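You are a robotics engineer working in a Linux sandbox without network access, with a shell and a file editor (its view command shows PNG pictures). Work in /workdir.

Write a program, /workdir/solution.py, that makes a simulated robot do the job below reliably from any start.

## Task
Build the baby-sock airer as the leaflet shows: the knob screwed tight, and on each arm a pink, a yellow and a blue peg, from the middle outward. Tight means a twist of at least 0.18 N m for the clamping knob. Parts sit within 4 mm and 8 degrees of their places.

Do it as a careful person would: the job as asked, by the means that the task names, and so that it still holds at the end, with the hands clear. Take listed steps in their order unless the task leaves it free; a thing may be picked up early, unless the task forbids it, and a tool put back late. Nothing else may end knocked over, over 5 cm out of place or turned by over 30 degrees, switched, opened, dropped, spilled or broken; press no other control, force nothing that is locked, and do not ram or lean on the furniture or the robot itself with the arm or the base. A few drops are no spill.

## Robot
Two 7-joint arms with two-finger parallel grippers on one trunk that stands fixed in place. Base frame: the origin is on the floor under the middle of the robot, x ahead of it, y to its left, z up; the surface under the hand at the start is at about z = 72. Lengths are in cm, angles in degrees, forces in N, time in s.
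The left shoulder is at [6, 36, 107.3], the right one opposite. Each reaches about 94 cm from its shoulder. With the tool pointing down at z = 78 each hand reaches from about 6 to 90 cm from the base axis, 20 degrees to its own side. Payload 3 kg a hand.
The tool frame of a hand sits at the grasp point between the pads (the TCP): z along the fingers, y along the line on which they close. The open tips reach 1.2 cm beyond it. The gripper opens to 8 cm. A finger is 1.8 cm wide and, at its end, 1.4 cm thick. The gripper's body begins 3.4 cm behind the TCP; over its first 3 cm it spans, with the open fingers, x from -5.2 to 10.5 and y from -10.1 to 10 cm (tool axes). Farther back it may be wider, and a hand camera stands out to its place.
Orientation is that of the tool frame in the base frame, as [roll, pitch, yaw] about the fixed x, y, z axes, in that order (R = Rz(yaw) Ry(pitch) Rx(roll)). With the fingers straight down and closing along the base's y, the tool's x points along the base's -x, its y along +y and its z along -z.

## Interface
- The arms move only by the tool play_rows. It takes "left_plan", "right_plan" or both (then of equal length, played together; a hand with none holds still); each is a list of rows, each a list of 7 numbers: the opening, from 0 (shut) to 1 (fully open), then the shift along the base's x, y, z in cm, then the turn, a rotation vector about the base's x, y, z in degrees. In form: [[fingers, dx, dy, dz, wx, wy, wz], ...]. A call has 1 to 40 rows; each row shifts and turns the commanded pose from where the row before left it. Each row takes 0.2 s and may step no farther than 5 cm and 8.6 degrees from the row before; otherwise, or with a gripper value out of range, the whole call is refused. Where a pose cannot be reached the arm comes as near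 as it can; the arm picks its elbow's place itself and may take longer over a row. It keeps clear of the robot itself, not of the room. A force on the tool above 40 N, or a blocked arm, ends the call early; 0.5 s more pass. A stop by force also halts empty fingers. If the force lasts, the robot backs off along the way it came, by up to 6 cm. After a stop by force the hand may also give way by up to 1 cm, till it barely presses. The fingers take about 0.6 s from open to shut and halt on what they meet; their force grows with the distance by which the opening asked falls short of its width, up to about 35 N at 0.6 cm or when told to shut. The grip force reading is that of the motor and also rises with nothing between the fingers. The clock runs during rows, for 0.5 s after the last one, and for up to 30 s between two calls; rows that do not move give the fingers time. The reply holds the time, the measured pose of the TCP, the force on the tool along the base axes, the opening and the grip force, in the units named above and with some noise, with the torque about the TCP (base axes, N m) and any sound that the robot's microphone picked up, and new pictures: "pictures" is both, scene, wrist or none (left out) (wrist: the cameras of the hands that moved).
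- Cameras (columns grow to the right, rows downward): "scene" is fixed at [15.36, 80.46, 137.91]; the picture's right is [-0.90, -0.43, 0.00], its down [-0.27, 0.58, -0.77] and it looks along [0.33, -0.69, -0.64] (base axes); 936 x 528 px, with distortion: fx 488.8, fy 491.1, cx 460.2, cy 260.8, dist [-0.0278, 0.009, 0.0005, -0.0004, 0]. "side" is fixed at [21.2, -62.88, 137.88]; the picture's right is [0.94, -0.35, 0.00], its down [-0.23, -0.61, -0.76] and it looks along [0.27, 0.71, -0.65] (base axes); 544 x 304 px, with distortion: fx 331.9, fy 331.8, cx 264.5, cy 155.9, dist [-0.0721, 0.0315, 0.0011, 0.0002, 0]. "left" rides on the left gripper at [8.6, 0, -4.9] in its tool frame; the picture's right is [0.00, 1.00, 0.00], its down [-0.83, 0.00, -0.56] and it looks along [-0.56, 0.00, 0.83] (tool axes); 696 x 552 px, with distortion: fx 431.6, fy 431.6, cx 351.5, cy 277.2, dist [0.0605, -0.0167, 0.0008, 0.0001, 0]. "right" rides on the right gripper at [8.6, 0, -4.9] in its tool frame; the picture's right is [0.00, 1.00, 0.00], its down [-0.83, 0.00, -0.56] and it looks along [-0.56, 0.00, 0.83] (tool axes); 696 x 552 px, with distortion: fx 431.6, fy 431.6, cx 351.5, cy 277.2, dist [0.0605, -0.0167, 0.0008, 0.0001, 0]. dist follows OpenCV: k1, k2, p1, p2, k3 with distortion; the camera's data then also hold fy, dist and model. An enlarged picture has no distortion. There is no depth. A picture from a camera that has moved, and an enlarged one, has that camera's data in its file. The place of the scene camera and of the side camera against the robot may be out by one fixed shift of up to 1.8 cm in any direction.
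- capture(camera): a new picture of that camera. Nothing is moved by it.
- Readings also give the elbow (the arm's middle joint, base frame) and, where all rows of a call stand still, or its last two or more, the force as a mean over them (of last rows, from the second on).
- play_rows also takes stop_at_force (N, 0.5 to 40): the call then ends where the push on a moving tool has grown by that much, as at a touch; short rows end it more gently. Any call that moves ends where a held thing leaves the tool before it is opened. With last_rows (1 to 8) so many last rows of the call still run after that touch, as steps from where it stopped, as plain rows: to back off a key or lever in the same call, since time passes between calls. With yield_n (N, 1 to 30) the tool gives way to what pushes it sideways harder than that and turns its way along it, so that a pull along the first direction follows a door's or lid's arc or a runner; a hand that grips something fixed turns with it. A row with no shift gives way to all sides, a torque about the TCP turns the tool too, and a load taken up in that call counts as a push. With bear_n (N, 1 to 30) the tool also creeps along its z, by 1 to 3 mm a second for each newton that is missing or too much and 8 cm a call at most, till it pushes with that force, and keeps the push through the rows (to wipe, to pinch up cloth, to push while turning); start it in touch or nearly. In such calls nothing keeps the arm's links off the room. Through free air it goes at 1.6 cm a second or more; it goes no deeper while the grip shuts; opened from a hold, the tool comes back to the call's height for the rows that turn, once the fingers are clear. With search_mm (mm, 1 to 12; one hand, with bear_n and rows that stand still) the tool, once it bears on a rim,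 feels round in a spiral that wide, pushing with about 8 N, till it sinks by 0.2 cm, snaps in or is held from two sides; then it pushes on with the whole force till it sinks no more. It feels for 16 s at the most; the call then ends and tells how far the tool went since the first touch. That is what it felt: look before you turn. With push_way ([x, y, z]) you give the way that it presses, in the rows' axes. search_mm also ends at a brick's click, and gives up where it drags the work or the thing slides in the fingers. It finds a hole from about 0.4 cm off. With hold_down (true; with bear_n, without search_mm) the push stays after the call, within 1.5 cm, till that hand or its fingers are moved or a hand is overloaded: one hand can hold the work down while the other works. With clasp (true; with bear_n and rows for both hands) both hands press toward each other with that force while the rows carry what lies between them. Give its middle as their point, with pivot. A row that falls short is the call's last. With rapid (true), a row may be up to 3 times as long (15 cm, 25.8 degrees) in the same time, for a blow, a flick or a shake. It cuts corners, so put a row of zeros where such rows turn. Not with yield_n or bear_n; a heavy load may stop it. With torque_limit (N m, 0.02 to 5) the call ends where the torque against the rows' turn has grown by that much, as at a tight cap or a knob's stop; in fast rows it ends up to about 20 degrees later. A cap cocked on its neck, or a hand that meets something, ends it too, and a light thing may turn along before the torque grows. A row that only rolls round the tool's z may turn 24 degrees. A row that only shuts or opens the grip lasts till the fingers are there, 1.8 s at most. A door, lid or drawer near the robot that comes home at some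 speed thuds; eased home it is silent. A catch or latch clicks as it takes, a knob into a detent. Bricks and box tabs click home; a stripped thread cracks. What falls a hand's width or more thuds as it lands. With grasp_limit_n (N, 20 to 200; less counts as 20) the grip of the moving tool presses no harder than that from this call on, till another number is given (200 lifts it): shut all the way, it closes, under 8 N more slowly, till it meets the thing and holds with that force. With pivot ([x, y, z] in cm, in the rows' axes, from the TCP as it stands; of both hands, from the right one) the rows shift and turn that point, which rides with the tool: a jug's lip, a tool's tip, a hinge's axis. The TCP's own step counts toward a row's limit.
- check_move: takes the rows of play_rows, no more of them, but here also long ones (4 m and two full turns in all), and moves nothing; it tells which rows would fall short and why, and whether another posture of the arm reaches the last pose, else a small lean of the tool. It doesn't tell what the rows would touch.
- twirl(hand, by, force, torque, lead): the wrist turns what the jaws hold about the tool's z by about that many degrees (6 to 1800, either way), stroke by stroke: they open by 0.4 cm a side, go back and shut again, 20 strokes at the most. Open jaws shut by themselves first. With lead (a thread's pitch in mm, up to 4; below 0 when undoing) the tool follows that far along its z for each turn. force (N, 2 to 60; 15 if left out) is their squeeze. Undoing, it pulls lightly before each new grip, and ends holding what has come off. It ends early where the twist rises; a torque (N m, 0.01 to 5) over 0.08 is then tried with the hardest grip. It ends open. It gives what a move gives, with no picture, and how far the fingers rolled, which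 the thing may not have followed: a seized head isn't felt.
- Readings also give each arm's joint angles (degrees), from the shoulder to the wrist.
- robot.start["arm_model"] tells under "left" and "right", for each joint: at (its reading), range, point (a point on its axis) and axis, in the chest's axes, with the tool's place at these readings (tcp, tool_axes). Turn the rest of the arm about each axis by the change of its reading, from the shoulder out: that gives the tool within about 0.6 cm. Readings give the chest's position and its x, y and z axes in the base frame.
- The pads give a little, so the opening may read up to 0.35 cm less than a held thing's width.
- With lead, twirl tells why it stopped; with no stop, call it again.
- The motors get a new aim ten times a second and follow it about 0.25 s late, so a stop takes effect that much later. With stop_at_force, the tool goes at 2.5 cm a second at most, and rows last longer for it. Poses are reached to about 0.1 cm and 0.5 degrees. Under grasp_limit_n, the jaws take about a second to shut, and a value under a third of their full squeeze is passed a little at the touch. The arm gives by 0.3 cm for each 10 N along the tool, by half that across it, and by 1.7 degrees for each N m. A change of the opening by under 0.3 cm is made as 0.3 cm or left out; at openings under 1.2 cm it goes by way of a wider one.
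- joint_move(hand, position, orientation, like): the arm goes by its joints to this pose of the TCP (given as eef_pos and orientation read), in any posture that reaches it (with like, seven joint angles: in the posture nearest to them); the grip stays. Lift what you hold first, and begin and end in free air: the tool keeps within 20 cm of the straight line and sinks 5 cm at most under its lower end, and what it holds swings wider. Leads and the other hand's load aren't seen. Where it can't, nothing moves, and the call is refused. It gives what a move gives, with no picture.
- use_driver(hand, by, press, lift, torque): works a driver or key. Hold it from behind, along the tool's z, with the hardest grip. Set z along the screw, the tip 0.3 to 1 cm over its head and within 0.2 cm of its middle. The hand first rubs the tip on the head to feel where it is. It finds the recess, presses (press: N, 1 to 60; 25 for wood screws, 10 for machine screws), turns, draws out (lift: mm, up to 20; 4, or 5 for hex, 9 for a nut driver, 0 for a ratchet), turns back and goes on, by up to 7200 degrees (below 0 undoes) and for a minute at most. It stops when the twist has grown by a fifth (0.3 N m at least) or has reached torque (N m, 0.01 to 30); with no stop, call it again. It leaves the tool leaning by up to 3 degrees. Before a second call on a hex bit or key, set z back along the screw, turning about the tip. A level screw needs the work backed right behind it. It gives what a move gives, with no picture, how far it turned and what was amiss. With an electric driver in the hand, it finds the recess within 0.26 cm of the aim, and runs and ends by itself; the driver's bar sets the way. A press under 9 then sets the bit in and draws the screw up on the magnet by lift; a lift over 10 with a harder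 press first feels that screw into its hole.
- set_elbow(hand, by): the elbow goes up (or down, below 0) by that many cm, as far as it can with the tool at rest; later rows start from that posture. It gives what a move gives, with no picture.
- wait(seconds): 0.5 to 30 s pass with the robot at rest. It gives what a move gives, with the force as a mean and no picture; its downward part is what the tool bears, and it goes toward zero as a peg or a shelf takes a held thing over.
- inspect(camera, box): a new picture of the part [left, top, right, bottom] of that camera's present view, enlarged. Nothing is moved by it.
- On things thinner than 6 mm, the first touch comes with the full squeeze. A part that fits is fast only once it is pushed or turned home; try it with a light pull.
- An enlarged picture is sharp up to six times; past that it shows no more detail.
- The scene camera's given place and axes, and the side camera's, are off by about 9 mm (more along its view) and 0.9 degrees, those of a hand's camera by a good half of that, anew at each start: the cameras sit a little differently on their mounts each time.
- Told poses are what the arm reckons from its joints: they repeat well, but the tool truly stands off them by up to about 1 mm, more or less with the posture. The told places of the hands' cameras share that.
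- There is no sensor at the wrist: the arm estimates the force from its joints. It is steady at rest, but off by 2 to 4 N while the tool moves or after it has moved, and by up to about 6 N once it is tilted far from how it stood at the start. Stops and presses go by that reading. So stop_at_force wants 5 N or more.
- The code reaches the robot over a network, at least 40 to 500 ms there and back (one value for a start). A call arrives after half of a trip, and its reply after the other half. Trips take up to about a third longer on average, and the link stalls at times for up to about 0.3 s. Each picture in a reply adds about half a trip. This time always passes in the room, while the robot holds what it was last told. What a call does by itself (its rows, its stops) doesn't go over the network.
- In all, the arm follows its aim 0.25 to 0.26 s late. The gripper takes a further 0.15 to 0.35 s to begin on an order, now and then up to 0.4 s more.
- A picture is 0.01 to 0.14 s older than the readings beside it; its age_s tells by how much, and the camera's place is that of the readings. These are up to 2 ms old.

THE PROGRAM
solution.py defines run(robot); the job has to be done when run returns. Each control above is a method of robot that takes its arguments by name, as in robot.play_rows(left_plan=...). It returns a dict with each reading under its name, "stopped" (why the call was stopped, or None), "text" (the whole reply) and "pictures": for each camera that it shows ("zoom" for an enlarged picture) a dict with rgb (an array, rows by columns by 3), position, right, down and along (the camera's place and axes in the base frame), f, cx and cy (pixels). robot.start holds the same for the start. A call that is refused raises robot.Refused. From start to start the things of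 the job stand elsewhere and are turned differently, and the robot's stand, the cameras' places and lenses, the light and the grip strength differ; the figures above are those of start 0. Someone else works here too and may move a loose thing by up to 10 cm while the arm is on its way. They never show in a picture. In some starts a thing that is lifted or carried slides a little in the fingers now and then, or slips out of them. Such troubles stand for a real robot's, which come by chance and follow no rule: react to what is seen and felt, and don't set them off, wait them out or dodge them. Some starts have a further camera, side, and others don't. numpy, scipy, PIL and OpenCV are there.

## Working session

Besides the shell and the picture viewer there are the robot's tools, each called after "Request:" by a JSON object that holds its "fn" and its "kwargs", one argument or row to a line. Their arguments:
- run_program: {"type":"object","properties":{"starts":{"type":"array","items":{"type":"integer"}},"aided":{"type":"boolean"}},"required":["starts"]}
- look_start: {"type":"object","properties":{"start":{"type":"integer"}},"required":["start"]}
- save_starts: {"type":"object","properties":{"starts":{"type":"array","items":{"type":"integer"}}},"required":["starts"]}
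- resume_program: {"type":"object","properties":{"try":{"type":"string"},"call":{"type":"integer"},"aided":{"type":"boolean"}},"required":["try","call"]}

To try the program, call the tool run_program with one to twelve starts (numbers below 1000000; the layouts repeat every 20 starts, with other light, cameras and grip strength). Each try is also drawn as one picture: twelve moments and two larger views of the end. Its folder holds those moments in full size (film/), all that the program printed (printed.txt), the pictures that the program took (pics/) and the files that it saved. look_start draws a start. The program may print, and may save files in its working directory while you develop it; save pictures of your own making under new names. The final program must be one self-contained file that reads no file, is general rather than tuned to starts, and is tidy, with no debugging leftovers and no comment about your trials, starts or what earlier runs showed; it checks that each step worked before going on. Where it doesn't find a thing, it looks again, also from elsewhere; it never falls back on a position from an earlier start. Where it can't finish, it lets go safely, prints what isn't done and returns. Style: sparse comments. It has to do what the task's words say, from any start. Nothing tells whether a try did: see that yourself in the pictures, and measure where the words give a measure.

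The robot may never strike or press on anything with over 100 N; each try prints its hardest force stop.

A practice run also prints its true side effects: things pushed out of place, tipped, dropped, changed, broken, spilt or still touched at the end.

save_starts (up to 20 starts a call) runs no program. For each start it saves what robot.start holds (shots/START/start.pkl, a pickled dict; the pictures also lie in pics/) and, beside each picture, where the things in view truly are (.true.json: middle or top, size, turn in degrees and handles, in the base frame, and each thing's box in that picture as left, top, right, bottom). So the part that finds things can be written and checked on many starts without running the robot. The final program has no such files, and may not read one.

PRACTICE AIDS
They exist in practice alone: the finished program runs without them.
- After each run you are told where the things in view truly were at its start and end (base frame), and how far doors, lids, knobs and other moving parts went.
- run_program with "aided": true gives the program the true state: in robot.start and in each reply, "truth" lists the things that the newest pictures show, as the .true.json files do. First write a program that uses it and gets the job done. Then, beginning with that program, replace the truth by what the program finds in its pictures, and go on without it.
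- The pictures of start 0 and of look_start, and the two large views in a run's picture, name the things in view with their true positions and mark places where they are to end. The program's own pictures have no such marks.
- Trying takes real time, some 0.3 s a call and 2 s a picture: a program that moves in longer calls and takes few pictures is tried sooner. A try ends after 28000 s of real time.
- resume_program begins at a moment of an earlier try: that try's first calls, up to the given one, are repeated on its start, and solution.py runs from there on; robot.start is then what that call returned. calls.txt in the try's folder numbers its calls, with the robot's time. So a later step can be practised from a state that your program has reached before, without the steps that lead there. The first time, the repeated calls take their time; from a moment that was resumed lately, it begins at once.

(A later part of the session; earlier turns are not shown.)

```bash
cd /workdir && cat src/00_head.py src/05_dev.py src/10_geom.py src/50_hand.py src/60_parts.py
```

```text
"""Builds the baby-sock airer: dish, mast, hub, four arms, knob, twelve pegs.

Every part is located by fitting a model of its edges to pictures of the hand
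cameras. Lengths are in cm and angles in degrees; poses are 4 x 4 matrices.
"""
import contextlib
import copy
import itertools
from collections import namedtuple

import cv2
import numpy as np
from scipy.optimize import linear_sum_assignment
from scipy.spatial import KDTree
from scipy.spatial.transform import Rotation

import pickle, time, os  #DEV
np.set_printoptions(precision=2, suppress=True, linewidth=200)  #DEV
DEV = dict(n=0, t=0, calls=0, file=None, t0=time.time(), on=True)  #DEV
def log(*a):  #DEV
    if not DEV['on']: return print(*a)  #DEV
    DEV['file'] = DEV['file'] or open('log.txt', 'w')  #DEV
    print(f"[{DEV['calls']} {DEV['t']:.0f}]", *a, file=DEV['file'], flush=True)  #DEV
def dev_call(hand, control, arguments, reply):  #DEV
    DEV['t'] = reply['t']; DEV['calls'] += 1  #DEV
    extra = {k: v for k, v in reply.items() if not k.startswith(('left_', 'right_', 'chest', 'stopped in', 'stops so', 'left joints', 'right joints')) and k not in ('text', 'pictures', 'truth', 't', 'stopped')}  #DEV
    log('    .', control[:5], hand.name[0], len(arguments.get(hand.name + '_plan', ())), hand.pose[:3, 3], 'F', hand.force, 'w', hand.width, 'q', hand.joints.round().astype(int), (reply['stopped'] or '')[:(75 if control == 'play_rows' else 300)], extra or '')  #DEV
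def dev_look(hand, view, picture):  #DEV
    DEV['calls'] += 1; view.n = DEV['calls']  #DEV
    pickle.dump(dict(pic={k: v for k, v in picture.items() if k != 'rgb'}, mount=hand.mount, told=view.told, width=hand.width, hand=hand.name, wood=hand.wood, n=view.n), open('views.pkl', 'ab'))  #DEV
def shape_name(s): return [k for k, v in globals().items() if v is s and k.isupper()][0]  #DEV
def dev_fit(view, name, shape, pose, result, screens):  #DEV
    log('  fit', getattr(view, 'n', 0), name, 'share %.2f of %d' % (result.share, result.count), 'moved', np.r_[apply(result.pose, shape.middle) - apply(pose, shape.middle), gap(pose, result.pose)[3:]], 'at', apply(result.pose, shape.middle))  #DEV
    if DEV['on']: pickle.dump(dict(n=view.n, name=name, shape=shape_name(shape), start=pose, pose=result.pose, cam=view.pose, screens=[(shape_name(s), p) for s, p in [*view.fingers, *screens]]), open('fits.pkl', 'ab'))  #DEV
def dev_end(builder):  #DEV
    print('real time', round(time.time() - DEV['t0']))  #DEV
def dev_table(table, part, niches=()):  #DEV
    if DEV['on']: pickle.dump(dict(n=DEV['calls'], i=table.parts.index(part), niches=list(niches), rack=table.rack, tray=table.tray, height=table.height, parts=[(p.name, p.pose, p.lost, p.seated, p.home) for p in table.parts]), open('tables.pkl', 'ab'))  #DEV
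def dev_drop(builder, option): pass  #DEV

# ---------------------------------------------------------------- geometry

EX, EY, EZ = np.eye(3)
norm = np.linalg.norm
inv = np.linalg.inv


def unit(v):
    return v / (norm(v, axis=-1, keepdims=True) + 1e-12)


def shift(x=0.0, y=0.0, z=0.0):
    pose = np.eye(4)
    pose[:3, 3] = x, y, z
    return pose


def turn(x=0.0, y=0.0, z=0.0):
    pose = np.eye(4)
    pose[:3, :3] = cv2.Rodrigues(np.radians([x, y, z], dtype=float))[0]
    return pose


def apply(pose, points):
    return np.asarray(points, float) @ pose[:3, :3].T + pose[:3, 3]


def nudge(pose, step, pivot=None):
    """Shift a pose by step[:3] and turn it by step[3:] about the pivot."""
    pivot = pose[:3, 3] if pivot is None else pivot
    move = turn(*step[3:6])
    move[:3, 3] = pivot + step[:3] - move[:3, :3] @ pivot
    return move @ pose


def gap(pose, goal):
    """The step that nudges pose to goal."""
    spin = Rotation.from_matrix(goal[:3, :3] @ pose[:3, :3].T)
    return np.r_[goal[:3, 3] - pose[:3, 3], spin.as_rotvec(degrees=True)]


def yaw_of(pose):
    return np.degrees(np.arctan2(pose[1, 0], pose[0, 0]))


def tilt_of(pose):
    return np.degrees(np.arccos(np.clip(pose[2, 2], -1, 1)))


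def turned(pose, count):
    return [pose @ turn(z=a) for a in np.arange(count) * 360 / count]


def wrap(angle, period=360.0):
    return (angle + period / 2) % period - period / 2


# ------------------------------------------------------------------- hands

DOWN = np.diag([-1.0, 1.0, -1.0, 1.0])
CAMERA = shift(8.6, 0.0, -4.875) @ turn(y=-34.22) @ turn(z=90)
ROW_SHIFT, ROW_TURN = 4.8, 8.3


class Setback(Exception):
    """A step did not work and has to be tried again."""


class Impasse(Exception):
    """The job cannot go on."""


def shell(x, y, z, spacing):
    axes = [np.linspace(a, b, int((b - a) / spacing) + 2) for a, b in (x, y, z)]
    points = np.array(list(itertools.product(*axes)))
    return points[((points == points.min(0)) | (points == points.max(0))).any(1)]


FINGER_POINTS = np.vstack([shell((-0.9, 0.9), (0, 1.45), (-0.6, 1.2), 0.5),
                           shell((-1.0, 1.0), (1.2, 2.1), (-1.5, -1.2), 0.8),
                           shell((-1.1, 1.1), (1.3, 2.65), (-3.4, -1.8), 0.8)])
BODY_BOXES = [((-2.1, 2.1), (-10.1, 10.1), (-7, -3.4)), ((-3.1, 3.1), (-10.5, 10.5), (-10.5, -7)),
              ((-5.2, -2.5), (-2.2, 2.2), (-8.8, -4.45)), ((3.0, 7.0), (-0.6, 0.6), (-10.3, -6.5)),
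              ((6.8, 10.5), (-1.6, 1.6), (-8, -3.6)), ((-4.4, 4.4), (-9.8, 9.8), (-15, -10.8)),
              ((-5, 5), (-5, 5), (-28, -16))]
BODY_POINTS = np.vstack([shell(*box, 1.4 if box[2][1] > -10 else 2.4) for box in BODY_BOXES])
WRIST_POINTS = unit(shell((-1, 1), (-1, 1), (-1, 1), 0.4)) * (7.5, 7.5, 5.5)


def finger_points(opening):
    finger = FINGER_POINTS + EY * opening / 2
    return np.vstack([finger, finger * [1, -1, 1]])


def hands_clear(between, width, other_width):
    """Whether two hands, one at this pose in the other's frame, can shut, open and draw back."""
    mine, theirs = (np.vstack([finger_points(w), finger_points(w + 1.3)]) for w in (width, other_width))
    fingers, body = KDTree(mine), KDTree(BODY_POINTS)
    pairs = (fingers, theirs, 0.45), (body, theirs, 1.2), (fingers, BODY_POINTS, 1.2), (body, BODY_POINTS, 2)
    return all(np.isinf(tree.query(apply(pose, points), distance_upper_bound=margin)[0]).all()
               for back in (0, 1, 2.5, 5) for pose in (shift(z=back) @ between, between @ shift(z=-back))
               for tree, points, margin in pairs)


def rows_between(start, goal, yaw=0.0, pace=ROW_SHIFT):
    """Poses, a row apart, that also turn by yaw about the vertical on the way."""
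    unturned = nudge(goal, np.r_[0, 0, 0, 0, 0, -yaw])
    step = gap(start, unturned)
    count = int(max(norm(step[:3]) / pace, norm(step[3:] + yaw * EZ) / ROW_TURN) * 1.01) + 1
    return [nudge(nudge(start, step * s), np.r_[0, 0, 0, 0, 0, yaw * s])
            for s in np.arange(1, count + 1) / count]


class Hand:
    def __init__(self, robot, name):
        self.robot, self.name = robot, name
        self.side = 1 if name == "left" else -1
        self.arm = Kinematics(robot.start["arm_model"][name], shift(*robot.start["chest position"]))
        self.mount, self.wood = np.eye(4), None
        self.other = self.holds = None
        self.read(robot.start)
        self.aim, self.opening = self.pose, min(self.width, 8.0)

    def read(self, reply):
        def reading(key):
            return np.array(reply[f"{self.name}_{key}"], float)

        self.pose = shift(*reading("eef_pos"))
        self.pose[:3, :3] = Rotation.from_euler("xyz", reading("orientation"), degrees=True).as_matrix()
        self.joints, self.force = reading("joint angles"), reading("ft_force")
        self.torque, self.width = reading("torque"), float(reading("gripper_width"))

    def call(self, control, **arguments):
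        try:
            reply = getattr(self.robot, control)(**arguments)
        except self.robot.Refused as refusal:
            self.aim, self.other.aim = self.pose, self.other.pose
            raise Setback(f"the robot refused a move ({refusal})") from refusal
        for hand in (self, self.other):
            hand.read(reply)
            lag = gap(hand.pose, hand.aim)
            if norm(lag[:3]) > 0.3 or norm(lag[3:]) > 1.2 or (reply["stopped"] and hand is self):
                hand.aim = hand.pose
        dev_call(self, control, arguments, reply)  #DEV
        return reply

    def plan(self, poses):
        rows = []
        for pose in poses:
            rows.append([self.opening / 8, *map(float, gap(self.aim, pose))])
            self.aim = pose
        return {f"{self.name}_plan": rows}

    def follow(self, poses, **options):
        """Play the poses as rows; returns why that was stopped, or None."""
        for first in range(0, len(poses), 40):
            if first and norm(gap(self.aim, poses[first - 1])) > 2:
                return "out of reach"
            stopped = self.call("play_rows", **self.plan(poses[first:first + 40]), **options)["stopped"]
            if stopped:
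                return stopped
        return None

    def route(self, goal, start=None):
        """A straight way to the goal that turns the way the wrist can."""
        start = self.aim if start is None else start
        joints = self.arm.inverse(goal)[0][0]
        poses = self.arm.forward(np.linspace(self.joints, joints, 9))[0]
        poses[0], poses[-1] = start, goal
        yaw = sum(gap(a, b)[5] for a, b in zip(poses, poses[1:]))
        yaw = yaw if abs(yaw) > 90 else 0.0
        way = rows_between(start, goal, yaw)
        least = min(33, self.radius(start), self.radius(goal))
        if min(map(self.radius, way)) < least - 0.5:
            way = [self.at_radius(p, max(least, self.radius(p))) for p in rows_between(start, goal, yaw, 2.8)]
        return way

    def radius(self, pose):
        return norm(pose[:2, 3] - self.arm.shoulder[:2])

    def at_radius(self, pose, radius):
        return shift(*(pose[:2, 3] - self.arm.shoulder[:2]) * (radius / self.radius(pose) - 1)) @ pose

    def eased(self, height):
        """A pose above this one that is well within the arm's reach."""
        pose = self.at_radius(self.aim, np.clip(self.radius(self.aim), 36, 68))
        return shift(z=max(0, height - pose[2, 3])) @ pose

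    def twisted(self):
        return abs(self.joints[2]) > 45

    def untwist(self):
        """Take up the plain elbow-up posture again, with the tool where it is."""
        (like,), (cost,) = self.arm.inverse(self.aim)
        if np.isfinite(cost) and np.abs(like - self.joints).max() > 30:
            angles = Rotation.from_matrix(self.aim[:3, :3]).as_euler("xyz", degrees=True)
            with contextlib.suppress(Setback):
                self.call("joint_move", hand=self.name, position=self.aim[:3, 3].tolist(),
                          orientation=angles.tolist(), like=like.tolist())

    def crossing(self, pose):
        """The cost of working this far over on the other hand's side."""
        return max(0.0, -pose[1, 3] * self.side - 12) / 8

    def grip(self, opening):
        self.opening = float(np.clip(opening, 0, 8))
        self.follow([self.aim])

    def rise(self, height):
        self.follow([shift(z=z) @ self.aim for z in (0.6, 2, height - 0.5, height)])

    def load(self, seconds):
        """The downward pull on the tool after this long at rest."""
        self.call("wait", seconds=seconds)
        return -self.force[2]

    def jiggle(self, twist):
        """Rub the held part round in a small spiral, turned by twist and bearing lightly on it."""
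        spiral = zip(np.linspace(0.1, 0.5, 24), np.arange(24) * 0.8)
        low = nudge(self.aim, np.r_[0, 0, -0.17, 0, 0, twist], self.holds.middle)
        self.follow([shift(r * np.cos(a), r * np.sin(a)) @ low for r, a in spiral] + [low])

    def fingers(self, pose=None):
        pose = self.pose if pose is None else pose
        return [(FINGER, pose @ turn(z=a) @ shift(y=self.width / 2)) for a in (0, 180)]

    def body(self, pose):
        """Points on the hand and on the wrist's joint, which stands out toward the elbow."""
        towards = unit(apply(inv(pose), self.arm.shoulder + 25 * EZ) * (1, 1, 0))
        return apply(pose, np.vstack([BODY_POINTS, WRIST_POINTS + 8.8 * towards - 20.7 * EZ]))

    def look(self, points=None):
        """A picture from this hand, enlarged to frame the points."""
        lens = self.robot.start["pictures"][self.name]
        size = np.array(lens["rgb"].shape[1::-1])
        share = 1.0
        if points is not None:
            local = apply(inv(self.pose @ CAMERA @ self.mount), points)
            uv = local[:, :2] / np.maximum(local[:, 2:], 1) * lens["f"] + (lens["cx"], lens["cy"])
            low, high = np.clip(uv.min(0) - 30, 0, size), np.clip(uv.max(0) + 30, 0, size)
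            share = max(0.3, *((high - low) / size))
        if share < 0.85:
            corner = np.clip((low + high - size * share) / 2, 0, size * (1 - share))
            box = [int(v) for v in (*corner, *(corner + size * share))]
            picture = self.robot.inspect(camera=self.name, box=box)["pictures"]["zoom"]
        else:
            picture = self.robot.capture(camera=self.name)["pictures"][self.name]
        view = View(picture, self.pose @ CAMERA, self.mount)
        view.hand, view.width, view.fingers = self, self.width, self.fingers()
        dev_look(self, view, picture)  #DEV
        return view

    def viewpoint(self, target, distance, yaw=0.0, lean=30.0):
        """The tool pose from which the camera faces the target."""
        camera = turn(z=yaw) @ turn(y=lean) @ DOWN @ CAMERA
        camera[:3, 3] = target - distance * unit(camera[:3, 2] - 0.1 * camera[:3, 1])
        return camera @ inv(CAMERA)


# ------------------------------------------------------------------- parts

class Kind:
    """What is known of a sort of part.

    sites: where the fingers can take it, as (point, width, how far beyond the
    TCP the point lies, [(bearing of the closing line, cost)]).
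    height: how high it stands over the table when it is laid out.
    falls: how else it may come to lie.
    handles: where it can be pinched then, as (frame whose y is the closing line, width).
    """

    def __init__(self, name, shape, colour, period, height, sites=(), falls=(), handles=()):
        self.name, self.shape, self.colour, self.period, self.height = name, shape, colour, period, height
        self.sites, self.falls, self.handles = sites, falls, handles
        self.match = 0.55 if colour == "metal" else 0.66

    def yaws(self, period):
        size = (self.shape.high - self.shape.low)[:3 if period == 360 else 2].max()
        return np.arange(0, period, min(12, 80 / size)) if period else [0.0]

    def resting(self):
        """The poses in which it can lie on the plane z = 0, round the origin."""
        for rest in (np.eye(4), *self.falls):
            pose = rest @ shift(*-self.shape.middle)
            pose = shift(z=-apply(pose, self.shape.points)[:, 2].min()) @ pose
            for yaw in self.yaws(self.period if abs(rest[2, 2]) > 0.99 else 360):
                yield turn(z=yaw) @ pose

    def grasps(self, leans):
        for point, width, depth, bearings in self.sites:
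            for (bearing, cost), flip, lean in itertools.product(bearings, (0, 180), leans):
                pose = shift(*point) @ turn(z=bearing + flip) @ turn(y=lean) @ DOWN @ shift(z=-depth)
                yield pose, width, cost + 1.5 * (self.shape is ARM and flip > 0)

    def pinches(self):
        ways = itertools.product(self.handles, (0, 180), range(0, 360, 12), (0.5, 0.85))
        for (frame, width), flip, lean, depth in ways:
            yield frame @ turn(z=flip) @ turn(y=lean) @ DOWN @ shift(z=-depth), width


class Part:
    """A thing on the table; its pose is kept relative to what carries it."""

    def __init__(self, kind, pose):
        self.kind, self.shape, self.name = kind, kind.shape, kind.name
        self.carrier, self.local = None, pose
        self.seated = self.lost = False
        self.home = self.origin = pose
        self.site, self.width, self.tried = np.zeros(3), 0.0, []

    @property
    def pose(self):
        return self.carrier.pose @ self.local if self.carrier else self.local

    @pose.setter
    def pose(self, pose):
        self.local = inv(self.carrier.pose) @ pose if self.carrier else pose

    @property
    def middle(self):
        return apply(self.pose, self.shape.middle)

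    @property
    def hangs(self):
        return self.shape is PEG and tilt_of(self.pose) < 10

    def tries(self, tool):
        """How often it has been reached for from this side."""
        return sum(norm(gap(tool, tried)[3:]) < 15 for tried in self.tried)

    def attach(self, carrier):
        pose = self.pose
        self.carrier = carrier
        self.pose = pose

    def lose(self):
        self.attach(None)
        self.seated, self.lost = False, True


ANY_WAY = [(b, 0) for b in range(0, 180, 30)]
SQUARE = [(0, 0), (90, 0)]
PEG_WAYS = [(0, 0), (30, 1), (-30, 1), (50, 2), (-50, 2), (70, 3), (-70, 3), (90, 3)]
ARM_SITES = [((x, 0, 0.55), 2.8 if x > 1.85 else 1.8, 0.5, [(0, cost)])
             for x, cost in ((5.35, 0), (3.2, 3), (0.4, 5), (8.0, 5), (10.8, 9))]
ARM_HANDLES = [(shift(x, 0, ARM_TOP / 2) @ turn(x=roll), width)
               for x in (2.7, 5.35, 8.75, 11.2) for roll, width in ((0, 2.8), (90, ARM_TOP))]
KINDS = {kind.name: kind for kind in [
    Kind("foot", FOOT, "green", 90, 0),
    Kind("dish", DISH, "white", 0, TRAY_FLOOR, [((0, 0, 0.75), 5.4, 0.97, ANY_WAY)]),
    Kind("mast", MAST, "metal", 90, TRAY_FLOOR, [((0, 0, 13.75), 1.4, 0.3, SQUARE)], [turn(y=88)],
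         [(shift(z=z) @ turn(z=bearing), 1.8) for z in (8, 5) for bearing in (0, 90)]),
    Kind("hub", HUB, "green", 90, TRAY_FLOOR, [((0, 0, 1.5), 5.9, 0.55, SQUARE)], [turn(y=90)],
         [(side @ shift(x=2.4) @ turn(x=90), HUB_TOP) for side in turned(shift(z=HUB_TOP / 2), 4)]),
    Kind("arm", ARM, "white", 360, RAIL_TOP, ARM_SITES, [turn(x=90), turn(x=-90), turn(x=180)], ARM_HANDLES),
    Kind("knob", KNOB, "green", 0, TRAY_FLOOR, [((0, 0, 1.35), 3.0, 0.55, ANY_WAY)], [turn(y=111), turn(y=180)],
         [(shift(z=-0.15) @ turn(z=bearing), 4.2) for bearing in range(0, 180, 15)]),
    *[Kind(f"{colour} peg", PEG, colour, 0, RACK_TOP, [((0, 0, 0.72), 2.2, 0.8, PEG_WAYS)],
           [turn(y=85), turn(x=85), turn(x=180)], [(shift(z=-4.1), 1.42), (shift(z=-4.1) @ turn(z=90), 1.2)])
      for colour in SLOTS],
]}
NEEDED = {name: 4 if kind.shape in (ARM, PEG) else 1 for name, kind in KINDS.items()}
```

```bash
cd /workdir && cat src/70_world.py
```

```text
# ------------------------------------------------------------- the table top

# The share of its edge samples that a part has to show to be recognised.
ENOUGH = {FOOT: 0.4, DISH: 0.4, HUB: 0.25, KNOB: 0.35, ARM: 0.2, PEG: 0.07, MAST: 0.15}


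class Table:
    """Where everything is, and what the pictures say about it."""

    def __init__(self):
        self.height = 72.0
        self.parts = []
        self.rack = self.tray = None

    def named(self, name):
        return [part for part in self.parts if part.name == name]

    def standing(self, pose, over=0.0):
        """The pose set level, this high over the table."""
        return shift(*pose[:2, 3], self.height + over) @ turn(z=yaw_of(pose))

    def solids(self, without=()):
        stands = [(shape, pose) for shape, pose in ((RACK, self.rack), (TRAY, self.tray)) if pose is not None]
        return [(p.shape, p.pose) for p in self.parts if p not in without and not p.lost] + stands

    def screens(self, view, shape, pose, without=()):
        """What may stand between the camera and this shape."""
        middle, eye = apply(pose, shape.middle), view.pose[:3, 3]
        reach = norm(shape.high - shape.low) / 2
        sight = np.linspace(middle, eye, 20)
        near = []
        for other, where in self.solids(without):
            local = apply(inv(where), sight)
            if norm(local - np.clip(local, other.low, other.high), axis=1).min() < reach + 1:
                near.append((other, where))
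        return near

    def clearance(self, points, without=()):
        least = points[:, 2].min() - self.height
        for shape, pose in self.solids(without):
            local = apply(inv(pose), points)
            local = local[((local > shape.low - 3) & (local < shape.high + 3)).all(1)]
            if len(local):
                least = min(least, shape.distance(local).min())
        return least

    def straddles_rim(self, part):
        """Whether the part sits level across the tray's rim, and so may be wedged on it."""
        if self.tray is None or tilt_of(part.pose) > 5:
            return False
        points = apply(inv(self.tray) @ part.pose, part.shape.inner)
        outside = TRAY.blocks[0].flat_distance(points[points[:, 2] < TRAY_RIM + 0.2]) > 0
        return 0 < outside.sum() < len(outside)

    def refit(self, views, part, sigma, offsets, variants=(), pivot=None):
        """Fit the part where it should be, and where a sweep of it and its variants puts it."""
        shape, screens = part.shape, self.screens(views[-1], part.shape, part.pose, [part])
        result = near = fit(views, shape, part.pose, sigma, 0.3, screens, pivot)
        if near.share < 0.9:
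            for pose in [near.pose] + sweep(views, shape, [part.pose, *variants], offsets, screens):
                other = fit(views, shape, pose, sigma, 0.3, screens, pivot)
                apart = min(2, shape.apart(other.pose, near.pose))
                if other.share > max(result.share + 0.03, near.share + 0.08 * apart):
                    result = other
        for view in views: dev_fit(view, part.name, part.shape, part.pose, result, screens)  #DEV
        return result

    def refit_peg(self, view, peg):
        """A peg in its slot either hangs by its head or stands on its neck."""
        screens, fits = self.screens(view, PEG, peg.pose, [peg]), []
        for height in (0, PEG_NECK):
            leaning = [peg.pose @ turn(*lean) @ shift(z=height) for lean in square(5, 5)]
            for pose in [peg.pose @ shift(z=height)] + sweep([view], PEG, leaning, square(0.1, 0.1), screens, 1):
                fits.append(fit([view], PEG, pose, (0.08, 0.08, 0.05, 3, 3, 1), 0.3, screens, -height * EZ))
        best = max(fits, key=lambda f: f.share)
        dev_fit(view, peg.name, PEG, peg.pose, best, screens)  #DEV
        return best

    def refit_airer(self, view):
        """Place the foot and all that it carries, which may have been pushed or turned."""
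        foot = self.named("foot")[0]
        airer = Group([(p.shape, inv(foot.pose) @ p.pose) for p in self.parts if p.seated or p is foot])
        poses = sweep([view], airer, [foot.pose @ turn(z=yaw) for yaw in np.arange(-45, 45, 1.5)], square(11, 0.3))
        poses += [nudge(foot.pose, np.r_[gap(foot.pose, pose)[:3], 0, 0, yaw])
                  for pose in poses[:1] for yaw in range(-40, 41, 10)]
        fits = [fit([view], airer, pose, (0.4, 0.4, 0.03, 0.05, 0.05, 3), 0.5) for pose in poses]
        best = max(fits, key=lambda f: f.share, default=None)
        if best: log("NOTE airer", round(best.share, 2), gap(foot.pose, best.pose))  #DEV
        if best and best.share > 0.55:
            foot.pose = self.standing(best.pose)
            return True
        return False

    def anchors(self, view, kind, height):
        """Groups of table points near which a part of this kind may lie."""
        size = np.sort(kind.shape.high - kind.shape.low)
        scale = view.f / (view.pose[2, 3] - height)
        mask = np.uint8(colour_mask(view, kind.colour))
        for part in self.parts:
            if part.kind.colour == kind.colour and not part.lost and not (part.shape is FOOT and part.seated):
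                outline = cv2.convexHull(np.int32(view.project(apply(part.pose, part.shape.points)).clip(-9e3, 9e3)))
                for thickness in (-1, int(0.8 * scale) + 1):
                    cv2.drawContours(mask, [outline], 0, 0, thickness)
        mask = cv2.morphologyEx(mask, cv2.MORPH_OPEN, np.ones((3, 3), np.uint8))
        for outline in cv2.findContours(mask, cv2.RETR_EXTERNAL, cv2.CHAIN_APPROX_SIMPLE)[0]:
            if cv2.contourArea(outline) < 0.05 * size[0] * size[1] * scale ** 2:
                continue
            flat = np.float32([view.at_height(uv, height)[:2] for uv in cv2.convexHull(outline)[:, 0]])
            centre, sides, _ = cv2.minAreaRect(flat)
            if max(sides) < 0.28 * size[2]:
                continue
            points = [centre]
            if max(sides) > size[2] + 4:
                grid = itertools.product(*(np.arange(max(a, -90), min(b, 90) + 2, 4.0)
                                           for a, b in zip(flat.min(0), flat.max(0))))
                points = [p for p in grid if cv2.pointPolygonTest(flat, tuple(map(float, p)), True) > -1]
            points = [p for p in points if 22 < p[0] < 76 and abs(p[1]) < 80]
            if 0 < len(points) < 40:
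                yield points

    def detect(self, view, kind):
        """Upright parts of this kind in the view that are not yet known."""
        shape, z, found = kind.shape, self.height + kind.height, []
        for points in self.anchors(view, kind, z + shape.middle[2]):
            poses = [shift(*p, z) @ turn(z=yaw) @ shift(*-shape.middle[:2])
                     for p in points for yaw in kind.yaws(kind.period)]
            for pose in sweep([view], shape, poses, square(2.3), colour=kind.colour):
                screens = self.screens(view, shape, pose)
                result = fit([view], shape, pose, (0.5, 0.5, 0.03, 0.7, 0.7, 5), 0.5, screens)
                if result.share > 0.6 and result.count > ENOUGH[shape] * len(shape.points):
                    if colour_share([view], kind.colour, apply(result.pose, shape.inner), screens) > 0.6:
                        found.append(result)
                        dev_fit(view, "detect " + kind.name, shape, pose, result, screens)  #DEV
        return found

    def suspects(self, view, part, niches):
        """Poses in which a view from above may show a lost part, the likeliest first."""
        shape, colour, z = part.shape, part.kind.colour, self.height + 0.3
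        screens = self.solids([part])
        guesses = sweep([view], shape, niches, square(0.6, 0.2), screens, colour=colour)
        points = sorted((np.r_[p, z] for group in self.anchors(view, part.kind, z + 1) for p in group),
                        key=lambda point: norm(point - part.middle))[:10]
        if shape in (MAST, ARM):
            points = [*points[:4], *(view.at_height(view.centre, z) + square(9, 9))]
        rest = view.without(screens)
        for i, point in enumerate(points):
            if all(norm(point - other) > 2 for other in points[:i]):
                poses = [shift(*point) @ pose for pose in part.kind.resting()]
                lifts = np.outer((0, 2, 7) if shape is PEG else (0, 2), unit(view.pose[:3, 3] - point))
                offsets = (square(4.5, 0.3) + lifts[:, None]).reshape(-1, 3)
                guesses += sweep([rest], shape, poses, offsets, keep=4, colour=colour)
        guesses = [g for g in guesses if not self.explained(view, apply(g, shape.probes), part)]

        def merit(guess):
            result = fit([view], shape, guess, (0.3, 0.3, 0.5, 6, 6, 6), 0.3, screens)
            unexplained = match(rest, shape, result.pose, np.zeros((1, 3)), screens, colour)[0]
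            return result.share * min(1, result.count / (ENOUGH[shape] * len(shape.points))) + unexplained

        guesses = distinct(shape, [(merit(guess), guess) for guess in guesses], 0.75, 20)
        for g in guesses[:5]: log("  suspect", round(merit(g), 2), apply(g, shape.middle), round(tilt_of(g)), round(yaw_of(g)))  #DEV
        return guesses

    def identify(self, views, part, guesses, niches):
        """The pose of a lost part: in one of the niches, or near a guess from the first view."""
        shape, colour = part.shape, part.kind.colour
        screens = self.solids([part])
        leans = [EZ * yaw for yaw in range(0, 180, 30)]
        leans += [apply(turn(z=a), EX * tilt) for a in range(0, 360, 90) for tilt in (9, 18, 30)]
        ranked = []
        for guess in guesses:
            middle = apply(guess, shape.middle)
            length = guess[:3, (shape.high - shape.low).argmax()]
            heading = turn(z=np.degrees(np.arctan2(length[1], length[0])))
            poses = [nudge(guess, np.r_[0, 0, 0, apply(heading, lean)], middle) for lean in leans]
            ray = unit(views[0].pose[:3, 3] - middle)
            offsets = np.vstack([square(0.5) + ray * t for t in np.arange(self.height + 0.4 - middle[2], 8, 0.35)])
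            ranked += sweep(views, shape, poses, offsets, keep=1, colour=colour)
        fits = [fit(views, shape, pose, (0.4, 0.4, 0.4, 6, 6, 6), 0.5, screens)
                for pose in sweep(views, shape, ranked, square(0), screens, 4, colour)]
        fits += [fit(views, shape, pose, (0.2, 0.2, 0.1, 1, 1, 1), 0.3, screens)
                 for pose in sweep(views, shape, niches, square(0.6, 0.2), screens, 2, colour)]
        for f in fits: [dev_fit(v, "identify " + part.name, shape, f.pose, f, screens) for v in views[:3 if f.share == max(g.share for g in fits) else 0]]; log("  cand", round(f.share, 2), f.count, apply(f.pose, shape.middle), round(tilt_of(f.pose)), round(colour_share(views, colour, apply(f.pose, shape.inner), screens), 2))  #DEV
        fits = [f for f in fits if f.share > 0.58 and f.count > 2 * ENOUGH[shape] * len(shape.points)
                and (shape is MAST or colour_share(views, colour, apply(f.pose, shape.inner), screens) > 0.5)
                and not self.taken(apply(f.pose, shape.inner))]
        return max(fits, key=lambda f: (f.share - 0.5) * np.sqrt(f.count)).pose if fits else None

    def explained(self, view, points, part):
        """Whether the view shows another part of the same kind at these points."""
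        for other in self.named(part.name):
            if not other.lost:
                outline = cv2.convexHull(np.float32(view.project(apply(other.pose, other.shape.points))))
                if np.mean([cv2.pointPolygonTest(outline, tuple(uv), False) > 0 for uv in view.project(points)]) > 0.7:
                    return True
        return False

    def taken(self, points):
        """Whether the points lie in a known solid; the rack's model has no slots for the pegs."""
        return any((shape.distance(apply(inv(pose), points)) < 0).mean() > (0.3 if shape is RACK else 0.1)
                   for shape, pose in self.solids())

    def add(self, name, pose):
        if name in self.missing() and not self.taken(apply(pose, KINDS[name].shape.inner)):
            self.parts.append(Part(KINDS[name], pose))

    def take_stock(self, views, least):
        for name in ("foot", "dish", "hub", "knob", "arm"):
            if name in self.missing():
                found = [result for view in views for result in self.detect(view, KINDS[name])]
                for result in sorted(found, key=lambda result: -result.share):
                    if result.share > least:
                        self.add(name, result.pose)

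    def missing(self):
        return [name for name, count in NEEDED.items() if len(self.named(name)) < count]

    def find_tray(self, views):
        """The mast mirrors the room, so it is found by way of the tray that holds it."""
        middle = views[-1].at_height(views[-1].centre, self.height)
        poses = sweep(views[:1], TRAY, [shift(*middle) @ turn(z=yaw) for yaw in np.arange(-90, 90, 1.5)], square(15, 0.3))
        fits = [fit(views, TRAY, pose, (0.5, 0.5, 0.05, 0.1, 0.1, 2), 0.5, self.solids()) for pose in poses]
        best = max(fits, key=lambda f: f.share, default=None)
        if not best or best.share < 0.5:
            return
        ranked = []
        for pose in turned(self.standing(best.pose), 2):
            upright = pose @ shift(*HOLDER, TRAY_FLOOR)
            result = fit(views, MAST, upright, (0.1, 0.1, 0.1, 0.5, 0.5, 1), 0.3, [(TRAY, pose)])
            log("  detect tray", round(best.share, 2), "mast", round(result.share, 2), upright[:3, 3])  #DEV
            ranked.append((result.share, pose, result.pose))
        share, self.tray, mast = max(ranked, key=lambda entry: entry[0])
        if share > 0.45:
            self.add("mast", mast)

    def find_rack(self, views):
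        """Fit the rack round the coloured heads, and read which peg hangs in each slot."""
        view, top = views[0], self.height + RACK_TOP
        mask = np.uint8(np.any([colour_mask(view, colour) for colour in ("pink", "blue")], axis=0))
        _, _, sizes, spots = cv2.connectedComponentsWithStats(cv2.erode(mask, np.ones((5, 5), np.uint8)))
        spots = np.array([view.at_height(uv, top + 1) for uv in spots[1:]]).reshape(-1, 3)
        near = norm(spots[:, None] - spots, axis=2) < 16
        if not len(spots):
            return
        spots = spots[near[near.sum(1).argmax()]]
        middle = (spots.min(0) + spots.max(0)) / 2
        poses = [shift(*middle[:2], self.height) @ turn(z=yaw) for yaw in np.arange(-90, 90, 1.5)]
        fits = [fit([view], FULL_RACK, pose, (0.5, 0.5, 0.1, 0.2, 0.2, 3), 0.3)
                for pose in sweep(views, FULL_RACK, sweep([view], FULL_RACK, poses, square(6)), square(4.5))]
        for f in fits: dev_fit(view, "rack", FULL_RACK, f.pose, f, [])  #DEV
        best = max(fits, key=lambda f: f.share, default=None)
        if best and best.share > 0.6:
            rack = self.standing(best.pose)
            for slot in RACK_SLOTS:
                pose = rack @ shift(*slot, RACK_TOP) @ turn(z=90)
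                votes = {colour: colour_share(views, colour, apply(pose, PEG_FACE)) for colour in SLOTS}
                colour = max(votes, key=votes.get)
                log("  detect slot", slot, colour, votes[colour])  #DEV
                if votes[colour] > 0.2:
                    self.add(f"{colour} peg", pose)
            beside = sum(apply(inv(rack), arm.middle)[0] for arm in self.named("arm"))
            self.rack = rack @ turn(z=180 * (beside < 0))
```

```bash
cd /workdir && sed -n 1,420p src/80_build.py
```

```text
# ---------------------------------------------------------------- building

class Joint:
    """How a part goes onto its support.

    seats: its possible final poses on the support. marks: heights over the seat
    at which it enters something, the first being where it first may touch.
    tip: the point of the part that has to be aimed.
    """

    def __init__(self, support, seats, marks, tip=(0, 0, 0), sight=0.8):
        self.support, self.seats, self.marks = support, seats, marks
        self.tip, self.sight = np.array(tip, float), sight
        self.seat, self.short, self.part = seats[0], 0.0, None

    def goal(self, height=0.0):
        return self.support.pose @ self.seat @ shift(z=height)

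    def has(self, part):
        """Whether the part is in this joint, if only partly."""
        offset = apply(inv(self.goal()), part.pose[:3, 3])
        return norm(offset[:2]) < 0.8 and -1 < offset[2] < self.marks[0] + 0.3


SMALL_LEANS, ALL_LEANS = (0, 12, 22), (0, 12, 22, 32, 40, 47, 54, 65)
STAND_BACK = 14
Option = namedtuple("Option", "cost hand part grasp width joint seat short spare", defaults=[0.0, 1.3])


class Builder:
    def __init__(self, robot):
        self.hands = self.left, self.right = Hand(robot, "left"), Hand(robot, "right")
        self.left.other, self.right.other = self.right, self.left
        self.table = Table()
        self.busy, self.front = self.left, np.inf

    # -- moving about

    def move_both(self, goals):
        routes = [hand.route(goal) for hand, goal in zip(self.hands, goals)]
        count = max(map(len, routes)) + 1
        for first in range(0, count, 40):
            plans = {}
            for hand, route in zip(self.hands, routes):
                plans.update(hand.plan((route + [route[-1]] * count)[first:min(first + 40, count)]))
            if self.left.call("play_rows", **plans)["stopped"]:
                raise Setback("a hand was stopped on its way")

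    def room_for(self, hand, pose, opening, without=(), touching=()):
        """The least spare room of the fingers and of the hand's body at this pose."""
        return min(self.table.clearance(apply(pose, finger_points(opening)), [*without, *touching]),
                   self.table.clearance(hand.body(pose), without) - 0.4)

    def headroom(self, hand, pose, without=()):
        """The least spare room of the hand's body as it comes down to this pose."""
        points = (hand.body(pose) + np.arange(1, 19)[:, None, None] * EZ).reshape(-1, 3)
        low = points[:, 2] <= max(self.table.height + 21, points[:, 2].min())
        return self.table.clearance(points[low], without)

    def is_free(self, hand, poses, margin):
        held = [hand.holds] if hand.holds else []
        for pose in poses:
            if self.room_for(hand, pose, max(hand.width, hand.opening), held) < margin:
                return False
            for part in held:
                if self.table.clearance(apply(pose @ part.local, part.shape.points[::3]), held) < margin:
                    return False
        return True

    def way_to(self, hand, goal):
        """Up, across and down, no higher than the things between demand."""
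        start = hand.aim
        base, free = min(start[2, 3], goal[2, 3]), []
        for z in np.arange(base, max(base, self.table.height + 42) + 1, 2.0):
            over_start, over_goal = (shift(z=max(0, z - pose[2, 3])) @ pose for pose in (start, goal))
            up = rows_between(start, over_start) if z > start[2, 3] + 0.01 else []
            down = rows_between(over_goal, goal, pace=3.0) if z > goal[2, 3] + 0.01 else []
            across = hand.route(over_goal, over_start)
            between = [nudge(a, gap(a, b) / 2) for a, b in zip([over_start] + across, across)]
            if self.is_free(hand, between + across[:-1], 1.8):
                free.append(up + across + down)
                if len(free) == 3 or hand.arm.reaches(across):
                    return free[0 if len(free) == 3 else -1]
        return free[0] if free else up + across + down

    def go(self, hand, goal, last=()):
        """Travel to the goal, and on through the poses last."""
        self.make_way(hand, goal)
        if hand.twisted() and not hand.holds:
            self.back_off(hand)
        for _ in range(2):
            way = [*self.way_to(hand, goal), *last]
            before = way[-2] if len(way) > 1 else hand.aim
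            way.insert(-1, nudge(before, gap(before, way[-1]) * 0.8))
            stopped = hand.follow(way)
            self.check_hold(hand)
            miss = gap(hand.pose, way[-1])
            if norm(miss[:3]) < 0.6 and norm(miss[3:]) < 2.5:
                return
            self.back_off(hand)
            if stopped:
                break
        raise Setback(f"the {hand.name} hand did not get there ({stopped or 'out of reach'})")

    def intrusion(self, pose):
        """How far the hand reaches toward the leaflet, which leans back behind the foot."""
        x, _, z = (apply(pose, BODY_POINTS[::7]) - (self.front, 0, self.table.height)).T
        return np.max((x - 0.57 * z)[z < 29], initial=0)

    def back_off(self, hand):
        up = shift(z=max(0, self.table.height + 34 - hand.aim[2, 3])) @ hand.aim
        if hand.arm.reaches(up):
            hand.follow(rows_between(hand.aim, up))
        hand.follow(rows_between(hand.aim, hand.eased(up[2, 3])))
        self.check_hold(hand)
        hand.untwist()

    def park(self, hand, aside=50):
        goal = shift(40, aside * hand.side, self.table.height + 36) @ DOWN
        for _ in range(2):
            hand.follow(self.way_to(hand, goal))
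            self.check_hold(hand)
            if norm(gap(hand.pose, goal)[:3]) < 3:
                return
            self.back_off(hand)

    def make_way(self, hand, goal):
        other = hand.other
        if (goal[1, 3] - other.pose[1, 3]) * hand.side < 40:
            aside = np.clip(goal[1, 3] * other.side + 48, 50, 66)
            if other.pose[1, 3] * other.side < aside - 3:
                self.park(other, aside)

    def check_hold(self, hand):
        part = hand.holds
        if part and abs(hand.width - part.width) > 0.6:
            part.lose()
            hand.holds = None
            log("DROP", part.name, part.middle)  #DEV
            raise Setback(f"the {part.name} left the fingers")

    # -- looking

    def calibrate(self, hand, views, parts):
        """Find how the camera sits on the hand, from its fingers and from parts seen in all views."""
        mount, table = hand.mount, self.table
        pairs = [(view, marks, ()) for view in views for marks in FINGER_MARKS]
        pairs += [(view, p.shape, table.screens(view, p.shape, p.pose, [p])) for view in views for p in parts]
        first = 7 + 7 * len(views)
        poses = [table.standing(p.pose, p.kind.height) for p in parts]

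        def placed(x):
            return [shift(z=x[6]) @ nudge(pose, step) for pose, step in zip(poses, x[first:].reshape(-1, 6))]

        def locate(x):
            seat, errors = nudge(mount, x[:6]), x[7:first].reshape(-1, 7)
            local = [inv(CAMERA @ seat) @ shift(y=side * (view.width / 2 + error[6]))
                     for view, error in zip(views, errors) for side in (1, -1)]
            cameras = [inv(nudge(view.told @ seat, error)) for view, error in zip(views, errors)]
            return local + [camera @ pose for camera in cameras for pose in placed(x)]

        sigma = [0.5, 0.5, 0.7, 0.4, 0.4, 0.4, 0.1] + ([0.04] * 6 + [0.01]) * len(views)
        sigma += [0.4, 0.4, 0.03, 0.1, 0.1, 1] * len(parts)
        x, _, hits = solve(pairs, locate, sigma, 0.8 if parts else 0.5)
        hand.mount = nudge(mount, x[:6])
        for view in views:
            view.pose = view.told @ hand.mount
        for part, pose in zip(parts, placed(x)):
            part.pose = pose
        log("calibrate", hand.name, gap(np.eye(4), hand.mount), x[6:7], np.array([h.mean() if len(h) else 0 for h in hits]))  #DEV
        return table.height + x[6]

    def find_fingers(self, hand, view):
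        """A first guess at the camera's seat, from where the fingers show."""
        field = edge_directions(view, 3.0)
        steps = np.arange(-1.2, 1.21, 0.08)
        offsets = np.float32(list(itertools.product(steps, steps, np.arange(-2.1, 2.11, 0.15))))
        scores = np.zeros(len(offsets))
        for marks, side in zip(FINGER_MARKS, (1, -1)):
            local = inv(CAMERA) @ shift(y=side * view.width / 2)
            points = np.float32(apply(local, marks.points[::3]))
            along = view.pixels(points + 0.01 * marks.along[::3] @ local[:3, :3].T) - view.pixels(points)
            ny, nx = unit(along).T * [[-1], [1]]
            values = cv2.remap(field, np.float32(view.pixels(points - offsets[:, None])), None, cv2.INTER_NEAREST)
            scores += values.reshape(len(offsets), -1) @ np.c_[nx * nx - ny * ny, 2 * nx * ny].ravel()
        hand.mount = shift(*offsets[scores.argmax()])
        self.calibrate(hand, [view], [])

    def survey(self):
        """Calibrate the hands' cameras and find all the parts."""
        table = self.table
        views = {hand: [] for hand in self.hands}
        targets = {self.left: np.array([48, 30, table.height]), self.right: np.array([48, -20, table.height])}
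        self.move_both([hand.viewpoint(targets[hand], 53, lean=29) for hand in self.hands])
        for hand in self.hands:
            view = hand.look()
            hand.wood = wood_tone(view)[0]
            self.find_fingers(hand, view)
            views[hand].append(view)
        table.take_stock(views[self.left] + views[self.right], 0.72)
        marks = {self.left: table.named("dish") + table.named("hub"), self.right: table.named("arm")}
        targets.update({hand: np.mean([p.middle for p in parts], axis=0) for hand, parts in marks.items() if parts})
        for yaw, opening in ((65, 3.0), (-50, 7.0)):
            self.left.opening = self.right.opening = opening
            self.move_both([hand.viewpoint(targets[hand], distance, yaw, 10)
                            for hand, distance in zip(self.hands, (41, 34))])
            for hand in self.hands:
                views[hand].append(hand.look())
        table.height = np.mean([self.calibrate(hand, views[hand], marks[hand] + table.named("foot"))
                                for hand in self.hands])
        table.take_stock(views[self.left] + views[self.right], 0.62)
        table.find_tray(views[self.left])
        table.find_rack(views[self.right])
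        for p in table.parts: log("part", p.name, p.middle, round(yaw_of(p.pose), 1), round(tilt_of(p.pose), 1))  #DEV
        self.complete_stock()
        self.front = table.named("foot")[0].middle[0] + 15

    def complete_stock(self):
        """Look from other places for whatever is missing, at last also for fallen parts."""
        table = self.table
        for y, x in itertools.product((38, -25, 5, 55, -45), (42, 56)):
            if not table.missing():
                return
            log("NOTE missing", table.missing())  #DEV
            for hand, pose in self.lookouts(np.array([x, y, table.height]), 48, (29, 20))[:1]:
                views = [self.look_from(hand, pose)]
                table.take_stock(views, 0.62)
                if "mast" in table.missing():
                    table.find_tray(views)
                if any(KINDS[name].shape is PEG for name in table.missing()):
                    table.find_rack(views)
        while table.missing():
            kind = KINDS[table.missing()[0]]
            stand = table.rack if kind.shape in (ARM, PEG) else table.tray
            part = Part(kind, shift(48, 0, table.height) if stand is None else stand)
            part.lose()
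            table.parts.append(part)
            self.find(part)

    def lookouts(self, target, distance, leans, hands=()):
        """Reachable poses from which a free hand sees the target, the easiest first."""
        found = []
        for hand in hands or [hand for hand in self.hands if not hand.holds]:
            poses = [hand.viewpoint(target, distance, yaw, lean) for yaw in range(-180, 180, 30) for lean in leans]
            joints, costs = hand.arm.inverse(poses)
            for pose, wrist, cost in zip(poses, joints[:, 6], costs):
                if np.isinf(cost) or self.intrusion(pose):
                    continue
                if min(self.room_for(hand, pose, 8), self.headroom(hand, pose)) > 2:
                    hidden = hidden_by(self.table.solids(), target + square(2, 2), (pose @ CAMERA)[:3, 3]).mean()
                    cost += 4 * hidden + abs(wrist - hand.joints[6]) / 150 + hand.crossing(pose)
                    found.append((cost, hand, pose))
        return [entry[1:] for entry in sorted(found, key=lambda entry: entry[0])]

    def look_from(self, hand, pose, points=None):
        hand.opening = 8.0
        self.go(hand, pose)
        return hand.look(points)

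    def look_around(self, hand, target, size):
        """Close pictures of the target from two sides."""
        views, frame = [], target + size * np.vstack([np.eye(3), -np.eye(3)])
        for _ in range(2):
            for _, pose in self.lookouts(target, 26, (0,), [hand]) + self.lookouts(target, 38, (0, 10), [hand]):
                if all(view.pose[:3, 2] @ (pose @ CAMERA)[:3, 2] < 0.8 for view in views):
                    views.append(self.look_from(hand, pose, frame))
                    break
        return views

    def find(self, part, niches=()):
        """Look for a part that is not where it should be, ever farther from there."""
        table, shape = self.table, part.shape
        log("find", part.name, part.middle); dev_table(table, part, niches)  #DEV
        size = norm(shape.high - shape.low) / 2 + 4
        niches = [part.home, *niches] + [part.home @ shift(z=PEG_NECK)] * (shape is PEG)
        for step in ((0, 0), (0, 16), (0, -16), (-10, 0), (12, 0), (0, 36), (0, -36)):
            for hand, pose in self.lookouts(np.r_[part.middle[:2] + step, table.height + 3], 38, (29, 20))[:1]:
                above = self.look_from(hand, pose)
                guesses = table.suspects(above, part, niches)
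                for _ in range(2):
                    if not guesses:
                        break
                    spots = np.array([apply(guess, shape.middle) for guess in guesses])
                    near = norm(spots - spots[0], axis=1) < size
                    views = [above] + self.look_around(hand, spots[0], size)
                    pose = table.identify(views, part, list(itertools.compress(guesses, near))[:8], niches)
                    if pose is not None:
                        part.pose, part.lost = pose, False
                        log("FOUND", part.name, part.middle, "tilt", round(tilt_of(pose)), "yaw", round(yaw_of(pose)))  #DEV
                        return
                    guesses = list(itertools.compress(guesses, ~near))
        raise Impasse(f"the {part.name} cannot be found")

    def overviews(self):
        """Pictures of the airer from above, one after the other."""
        top = apply(self.table.named("foot")[0].pose, STUD_TOP * EZ)
        for hand, pose in self.lookouts(top, 34, (29, 15))[:5:2]:
            yield self.look_from(hand, pose)

    def find_airer(self):
        return any(self.table.refit_airer(view) for view in self.overviews())

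    def look_over(self, joints):
        """Check that each joint still has its peg; returns whether all do."""
        for view in self.overviews():
            joints = [j for j in joints if colour_share([view], j.part.kind.colour, apply(j.part.pose, PEG_FACE)) < 0.2]
            log("NOTE doubtful", [j.part.name for j in joints])  #DEV
            if not joints:
                return True
        for joint in joints:
            joint.part.lose()
            joint.part = None
        return False

    # -- taking and placing

    def effort(self, hand, poses):
        """How awkward it is for the hand to come down to each pose, and its wrist angle there."""
        flat = poses.reshape(-1, 4, 4)
        joints, awkward = hand.arm.inverse(np.r_[flat, shift(z=7) @ flat])
        cost = awkward.reshape(2, -1).max(0)
        cost += [tilt_of(pose @ DOWN) / 20 + hand.crossing(pose) + self.intrusion(pose) for pose in flat]
        return cost.reshape(poses.shape[:-2]), joints[:len(flat), 6].reshape(poses.shape[:-2])

    def options(self, parts, joints, leans):
        """Ways to take one of the parts to one of the joints, the easiest first."""
        kind, found = parts[0].kind, []
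        grasps, widths, costs = map(np.array, zip(*kind.grasps({*leans, *(-lean for lean in leans)})))
        places = [(joint, seat) for joint in joints for seat in joint.seats]
        starts = np.array([part.pose @ grasps for part in parts])
        ends = np.array([joint.support.pose @ seat @ grasps for joint, seat in places])
        for hand in self.hands:
            (picks, wrists), (puts, end_wrists) = self.effort(hand, starts), self.effort(hand, ends)
            for (p, part), (g, grasp) in itertools.product(enumerate(parts), enumerate(grasps)):
                cost = costs[g] + picks[p, g] + abs(wrists[p, g] - hand.joints[6]) / 200
                cost += 1.5 * (hand is not self.busy) + 3 * part.tries(starts[p, g])
                totals = cost + puts[:, g] + np.abs(end_wrists[:, g] - wrists[p, g]) / 200
                found += [Option(total, hand, part, grasp, widths[g], *place) for total, place in zip(totals, places)
                          if np.isfinite(total) and tilt_of(starts[p, g] @ DOWN) < 55]
        return sorted(found, key=lambda option: option.cost)

    def with_room(self, options, margin):
        """The first option that leaves room for the hand, if need be by letting go short of the seat."""
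        rooms = {}

        def fits(hand, pose, opening, part, taking):
            key = hand, pose.tobytes()
            if key not in rooms:
                rooms[key] = (self.room_for(hand, pose, min(8, opening), [part] * (not taking), [part]) > 0.12
                              and self.headroom(hand, pose, [part]) > margin)
            return rooms[key]

        concessions = ((0, 1.3), (0, 0.7), (0.4, 1.0), (0.9, 1.0), (1.6, 0.7))
        for (short, spare), option, back in itertools.product(concessions, options, (0, 0.12, 0.25)):
            hand, part = option.hand, option.part
            start = shift(z=back) @ part.pose @ option.grasp
            grasp = inv(part.pose) @ start
            end = shift(z=short) @ option.joint.support.pose @ option.seat @ grasp
            if fits(hand, start, option.width + spare, part, True) and fits(hand, end, option.width + 0.8, part, False):
                cost = option.cost + 3 * short + 2 * (1.3 - spare)
                return option._replace(grasp=grasp, short=short, spare=spare, cost=cost)
        return None

    def choose(self, parts, joints, margin=1.1):
        """The next move, such that the parts and joints that remain pair off well too."""
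        for leans in (SMALL_LEANS, ALL_LEANS):
            options = self.options(parts, joints, leans)
            pairs = [[self.with_room([o for o in options if o.part is part and o.joint is joint], margin)
                      for joint in joints] for part in parts]
            rows, columns = linear_sum_assignment([[o.cost if o else 1e3 for o in row] for row in pairs])
            if all(pairs[r][c] for r, c in zip(rows, columns)):
                break
        best = min(filter(None, (pairs[r][c] for r, c in zip(rows, columns))), key=lambda o: o.cost, default=None)
        if best: log("choose", best.part.name, best.hand.name, round(best.cost, 2), "lean", round(tilt_of(best.part.pose @ best.grasp @ DOWN)), round(tilt_of(best.grasp @ DOWN)), "yaw", round(yaw_of(best.grasp)), "site", best.grasp[:3, 3], "spare", best.spare, "short", best.short)  #DEV
        return best

    def reach_for(self, option):
        """Look at the part from just above it, and put the open fingers round it."""
        hand, part, grasp = option.hand, option.part, option.grasp
        hand.opening = min(8.0, option.width + option.spare)
        hover = shift(z=7 if part.shape in (DISH, MAST) else 4)
        for _ in range(3):
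            self.go(hand, hover @ part.pose @ grasp)
            corners = np.maximum(part.shape.corners * 2, [-9, -9, 0]) if part.hangs else part.shape.corners
            view = hand.look(apply(part.pose, corners))
            sigma = (0.3, 0.3, 0.15, 0.05, 0.05, 0.01) if part.hangs else (0.3, 0.3, 0.15, 0.7, 0.7, 1)
            result = self.table.refit([view], part, sigma, square(1.4, 0.2))
            if result.share < min(0.6, part.kind.match):
                part.lose()
                raise Setback(f"the {part.name} is not where it was")
            moved = norm(apply(result.pose, part.shape.middle) - part.middle)
            part.pose = result.pose
            if moved < 0.6:
                break
        goal = part.pose @ grasp
        near = shift(z=hover[2, 3] - 2) @ goal
        way = rows_between(hand.aim, near, pace=0.5) + rows_between(near, goal, pace=0.5)
        stopped = hand.follow(way, stop_at_force=8)
        log("  grasp miss", gap(hand.pose, goal))  #DEV
        if norm(gap(hand.pose, goal)[:3]) > 0.35:
            hand.rise(hover[2, 3])
            raise Setback(f"the fingers did not get round the {part.name} ({stopped})")

    def seize(self, option):
        """Shut the fingers on the part; they open again if it is not between them."""
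        hand, part, opening = option.hand, option.part, option.hand.opening
        hand.grip(0)
        if abs(hand.width + 0.1 - option.width) > 0.35:
            hand.grip(opening)
            return False
        part.home = part.pose
        part.site = min((site[0] for site in part.kind.sites), key=lambda point: norm(point - option.grasp[:3, 3]))
        part.attach(hand)
        part.local = shift(y=-apply(part.local, part.site)[1]) @ part.local
        hand.holds, part.width = part, hand.width
        return True

    def close_on(self, option):
        if not self.seize(option):
```

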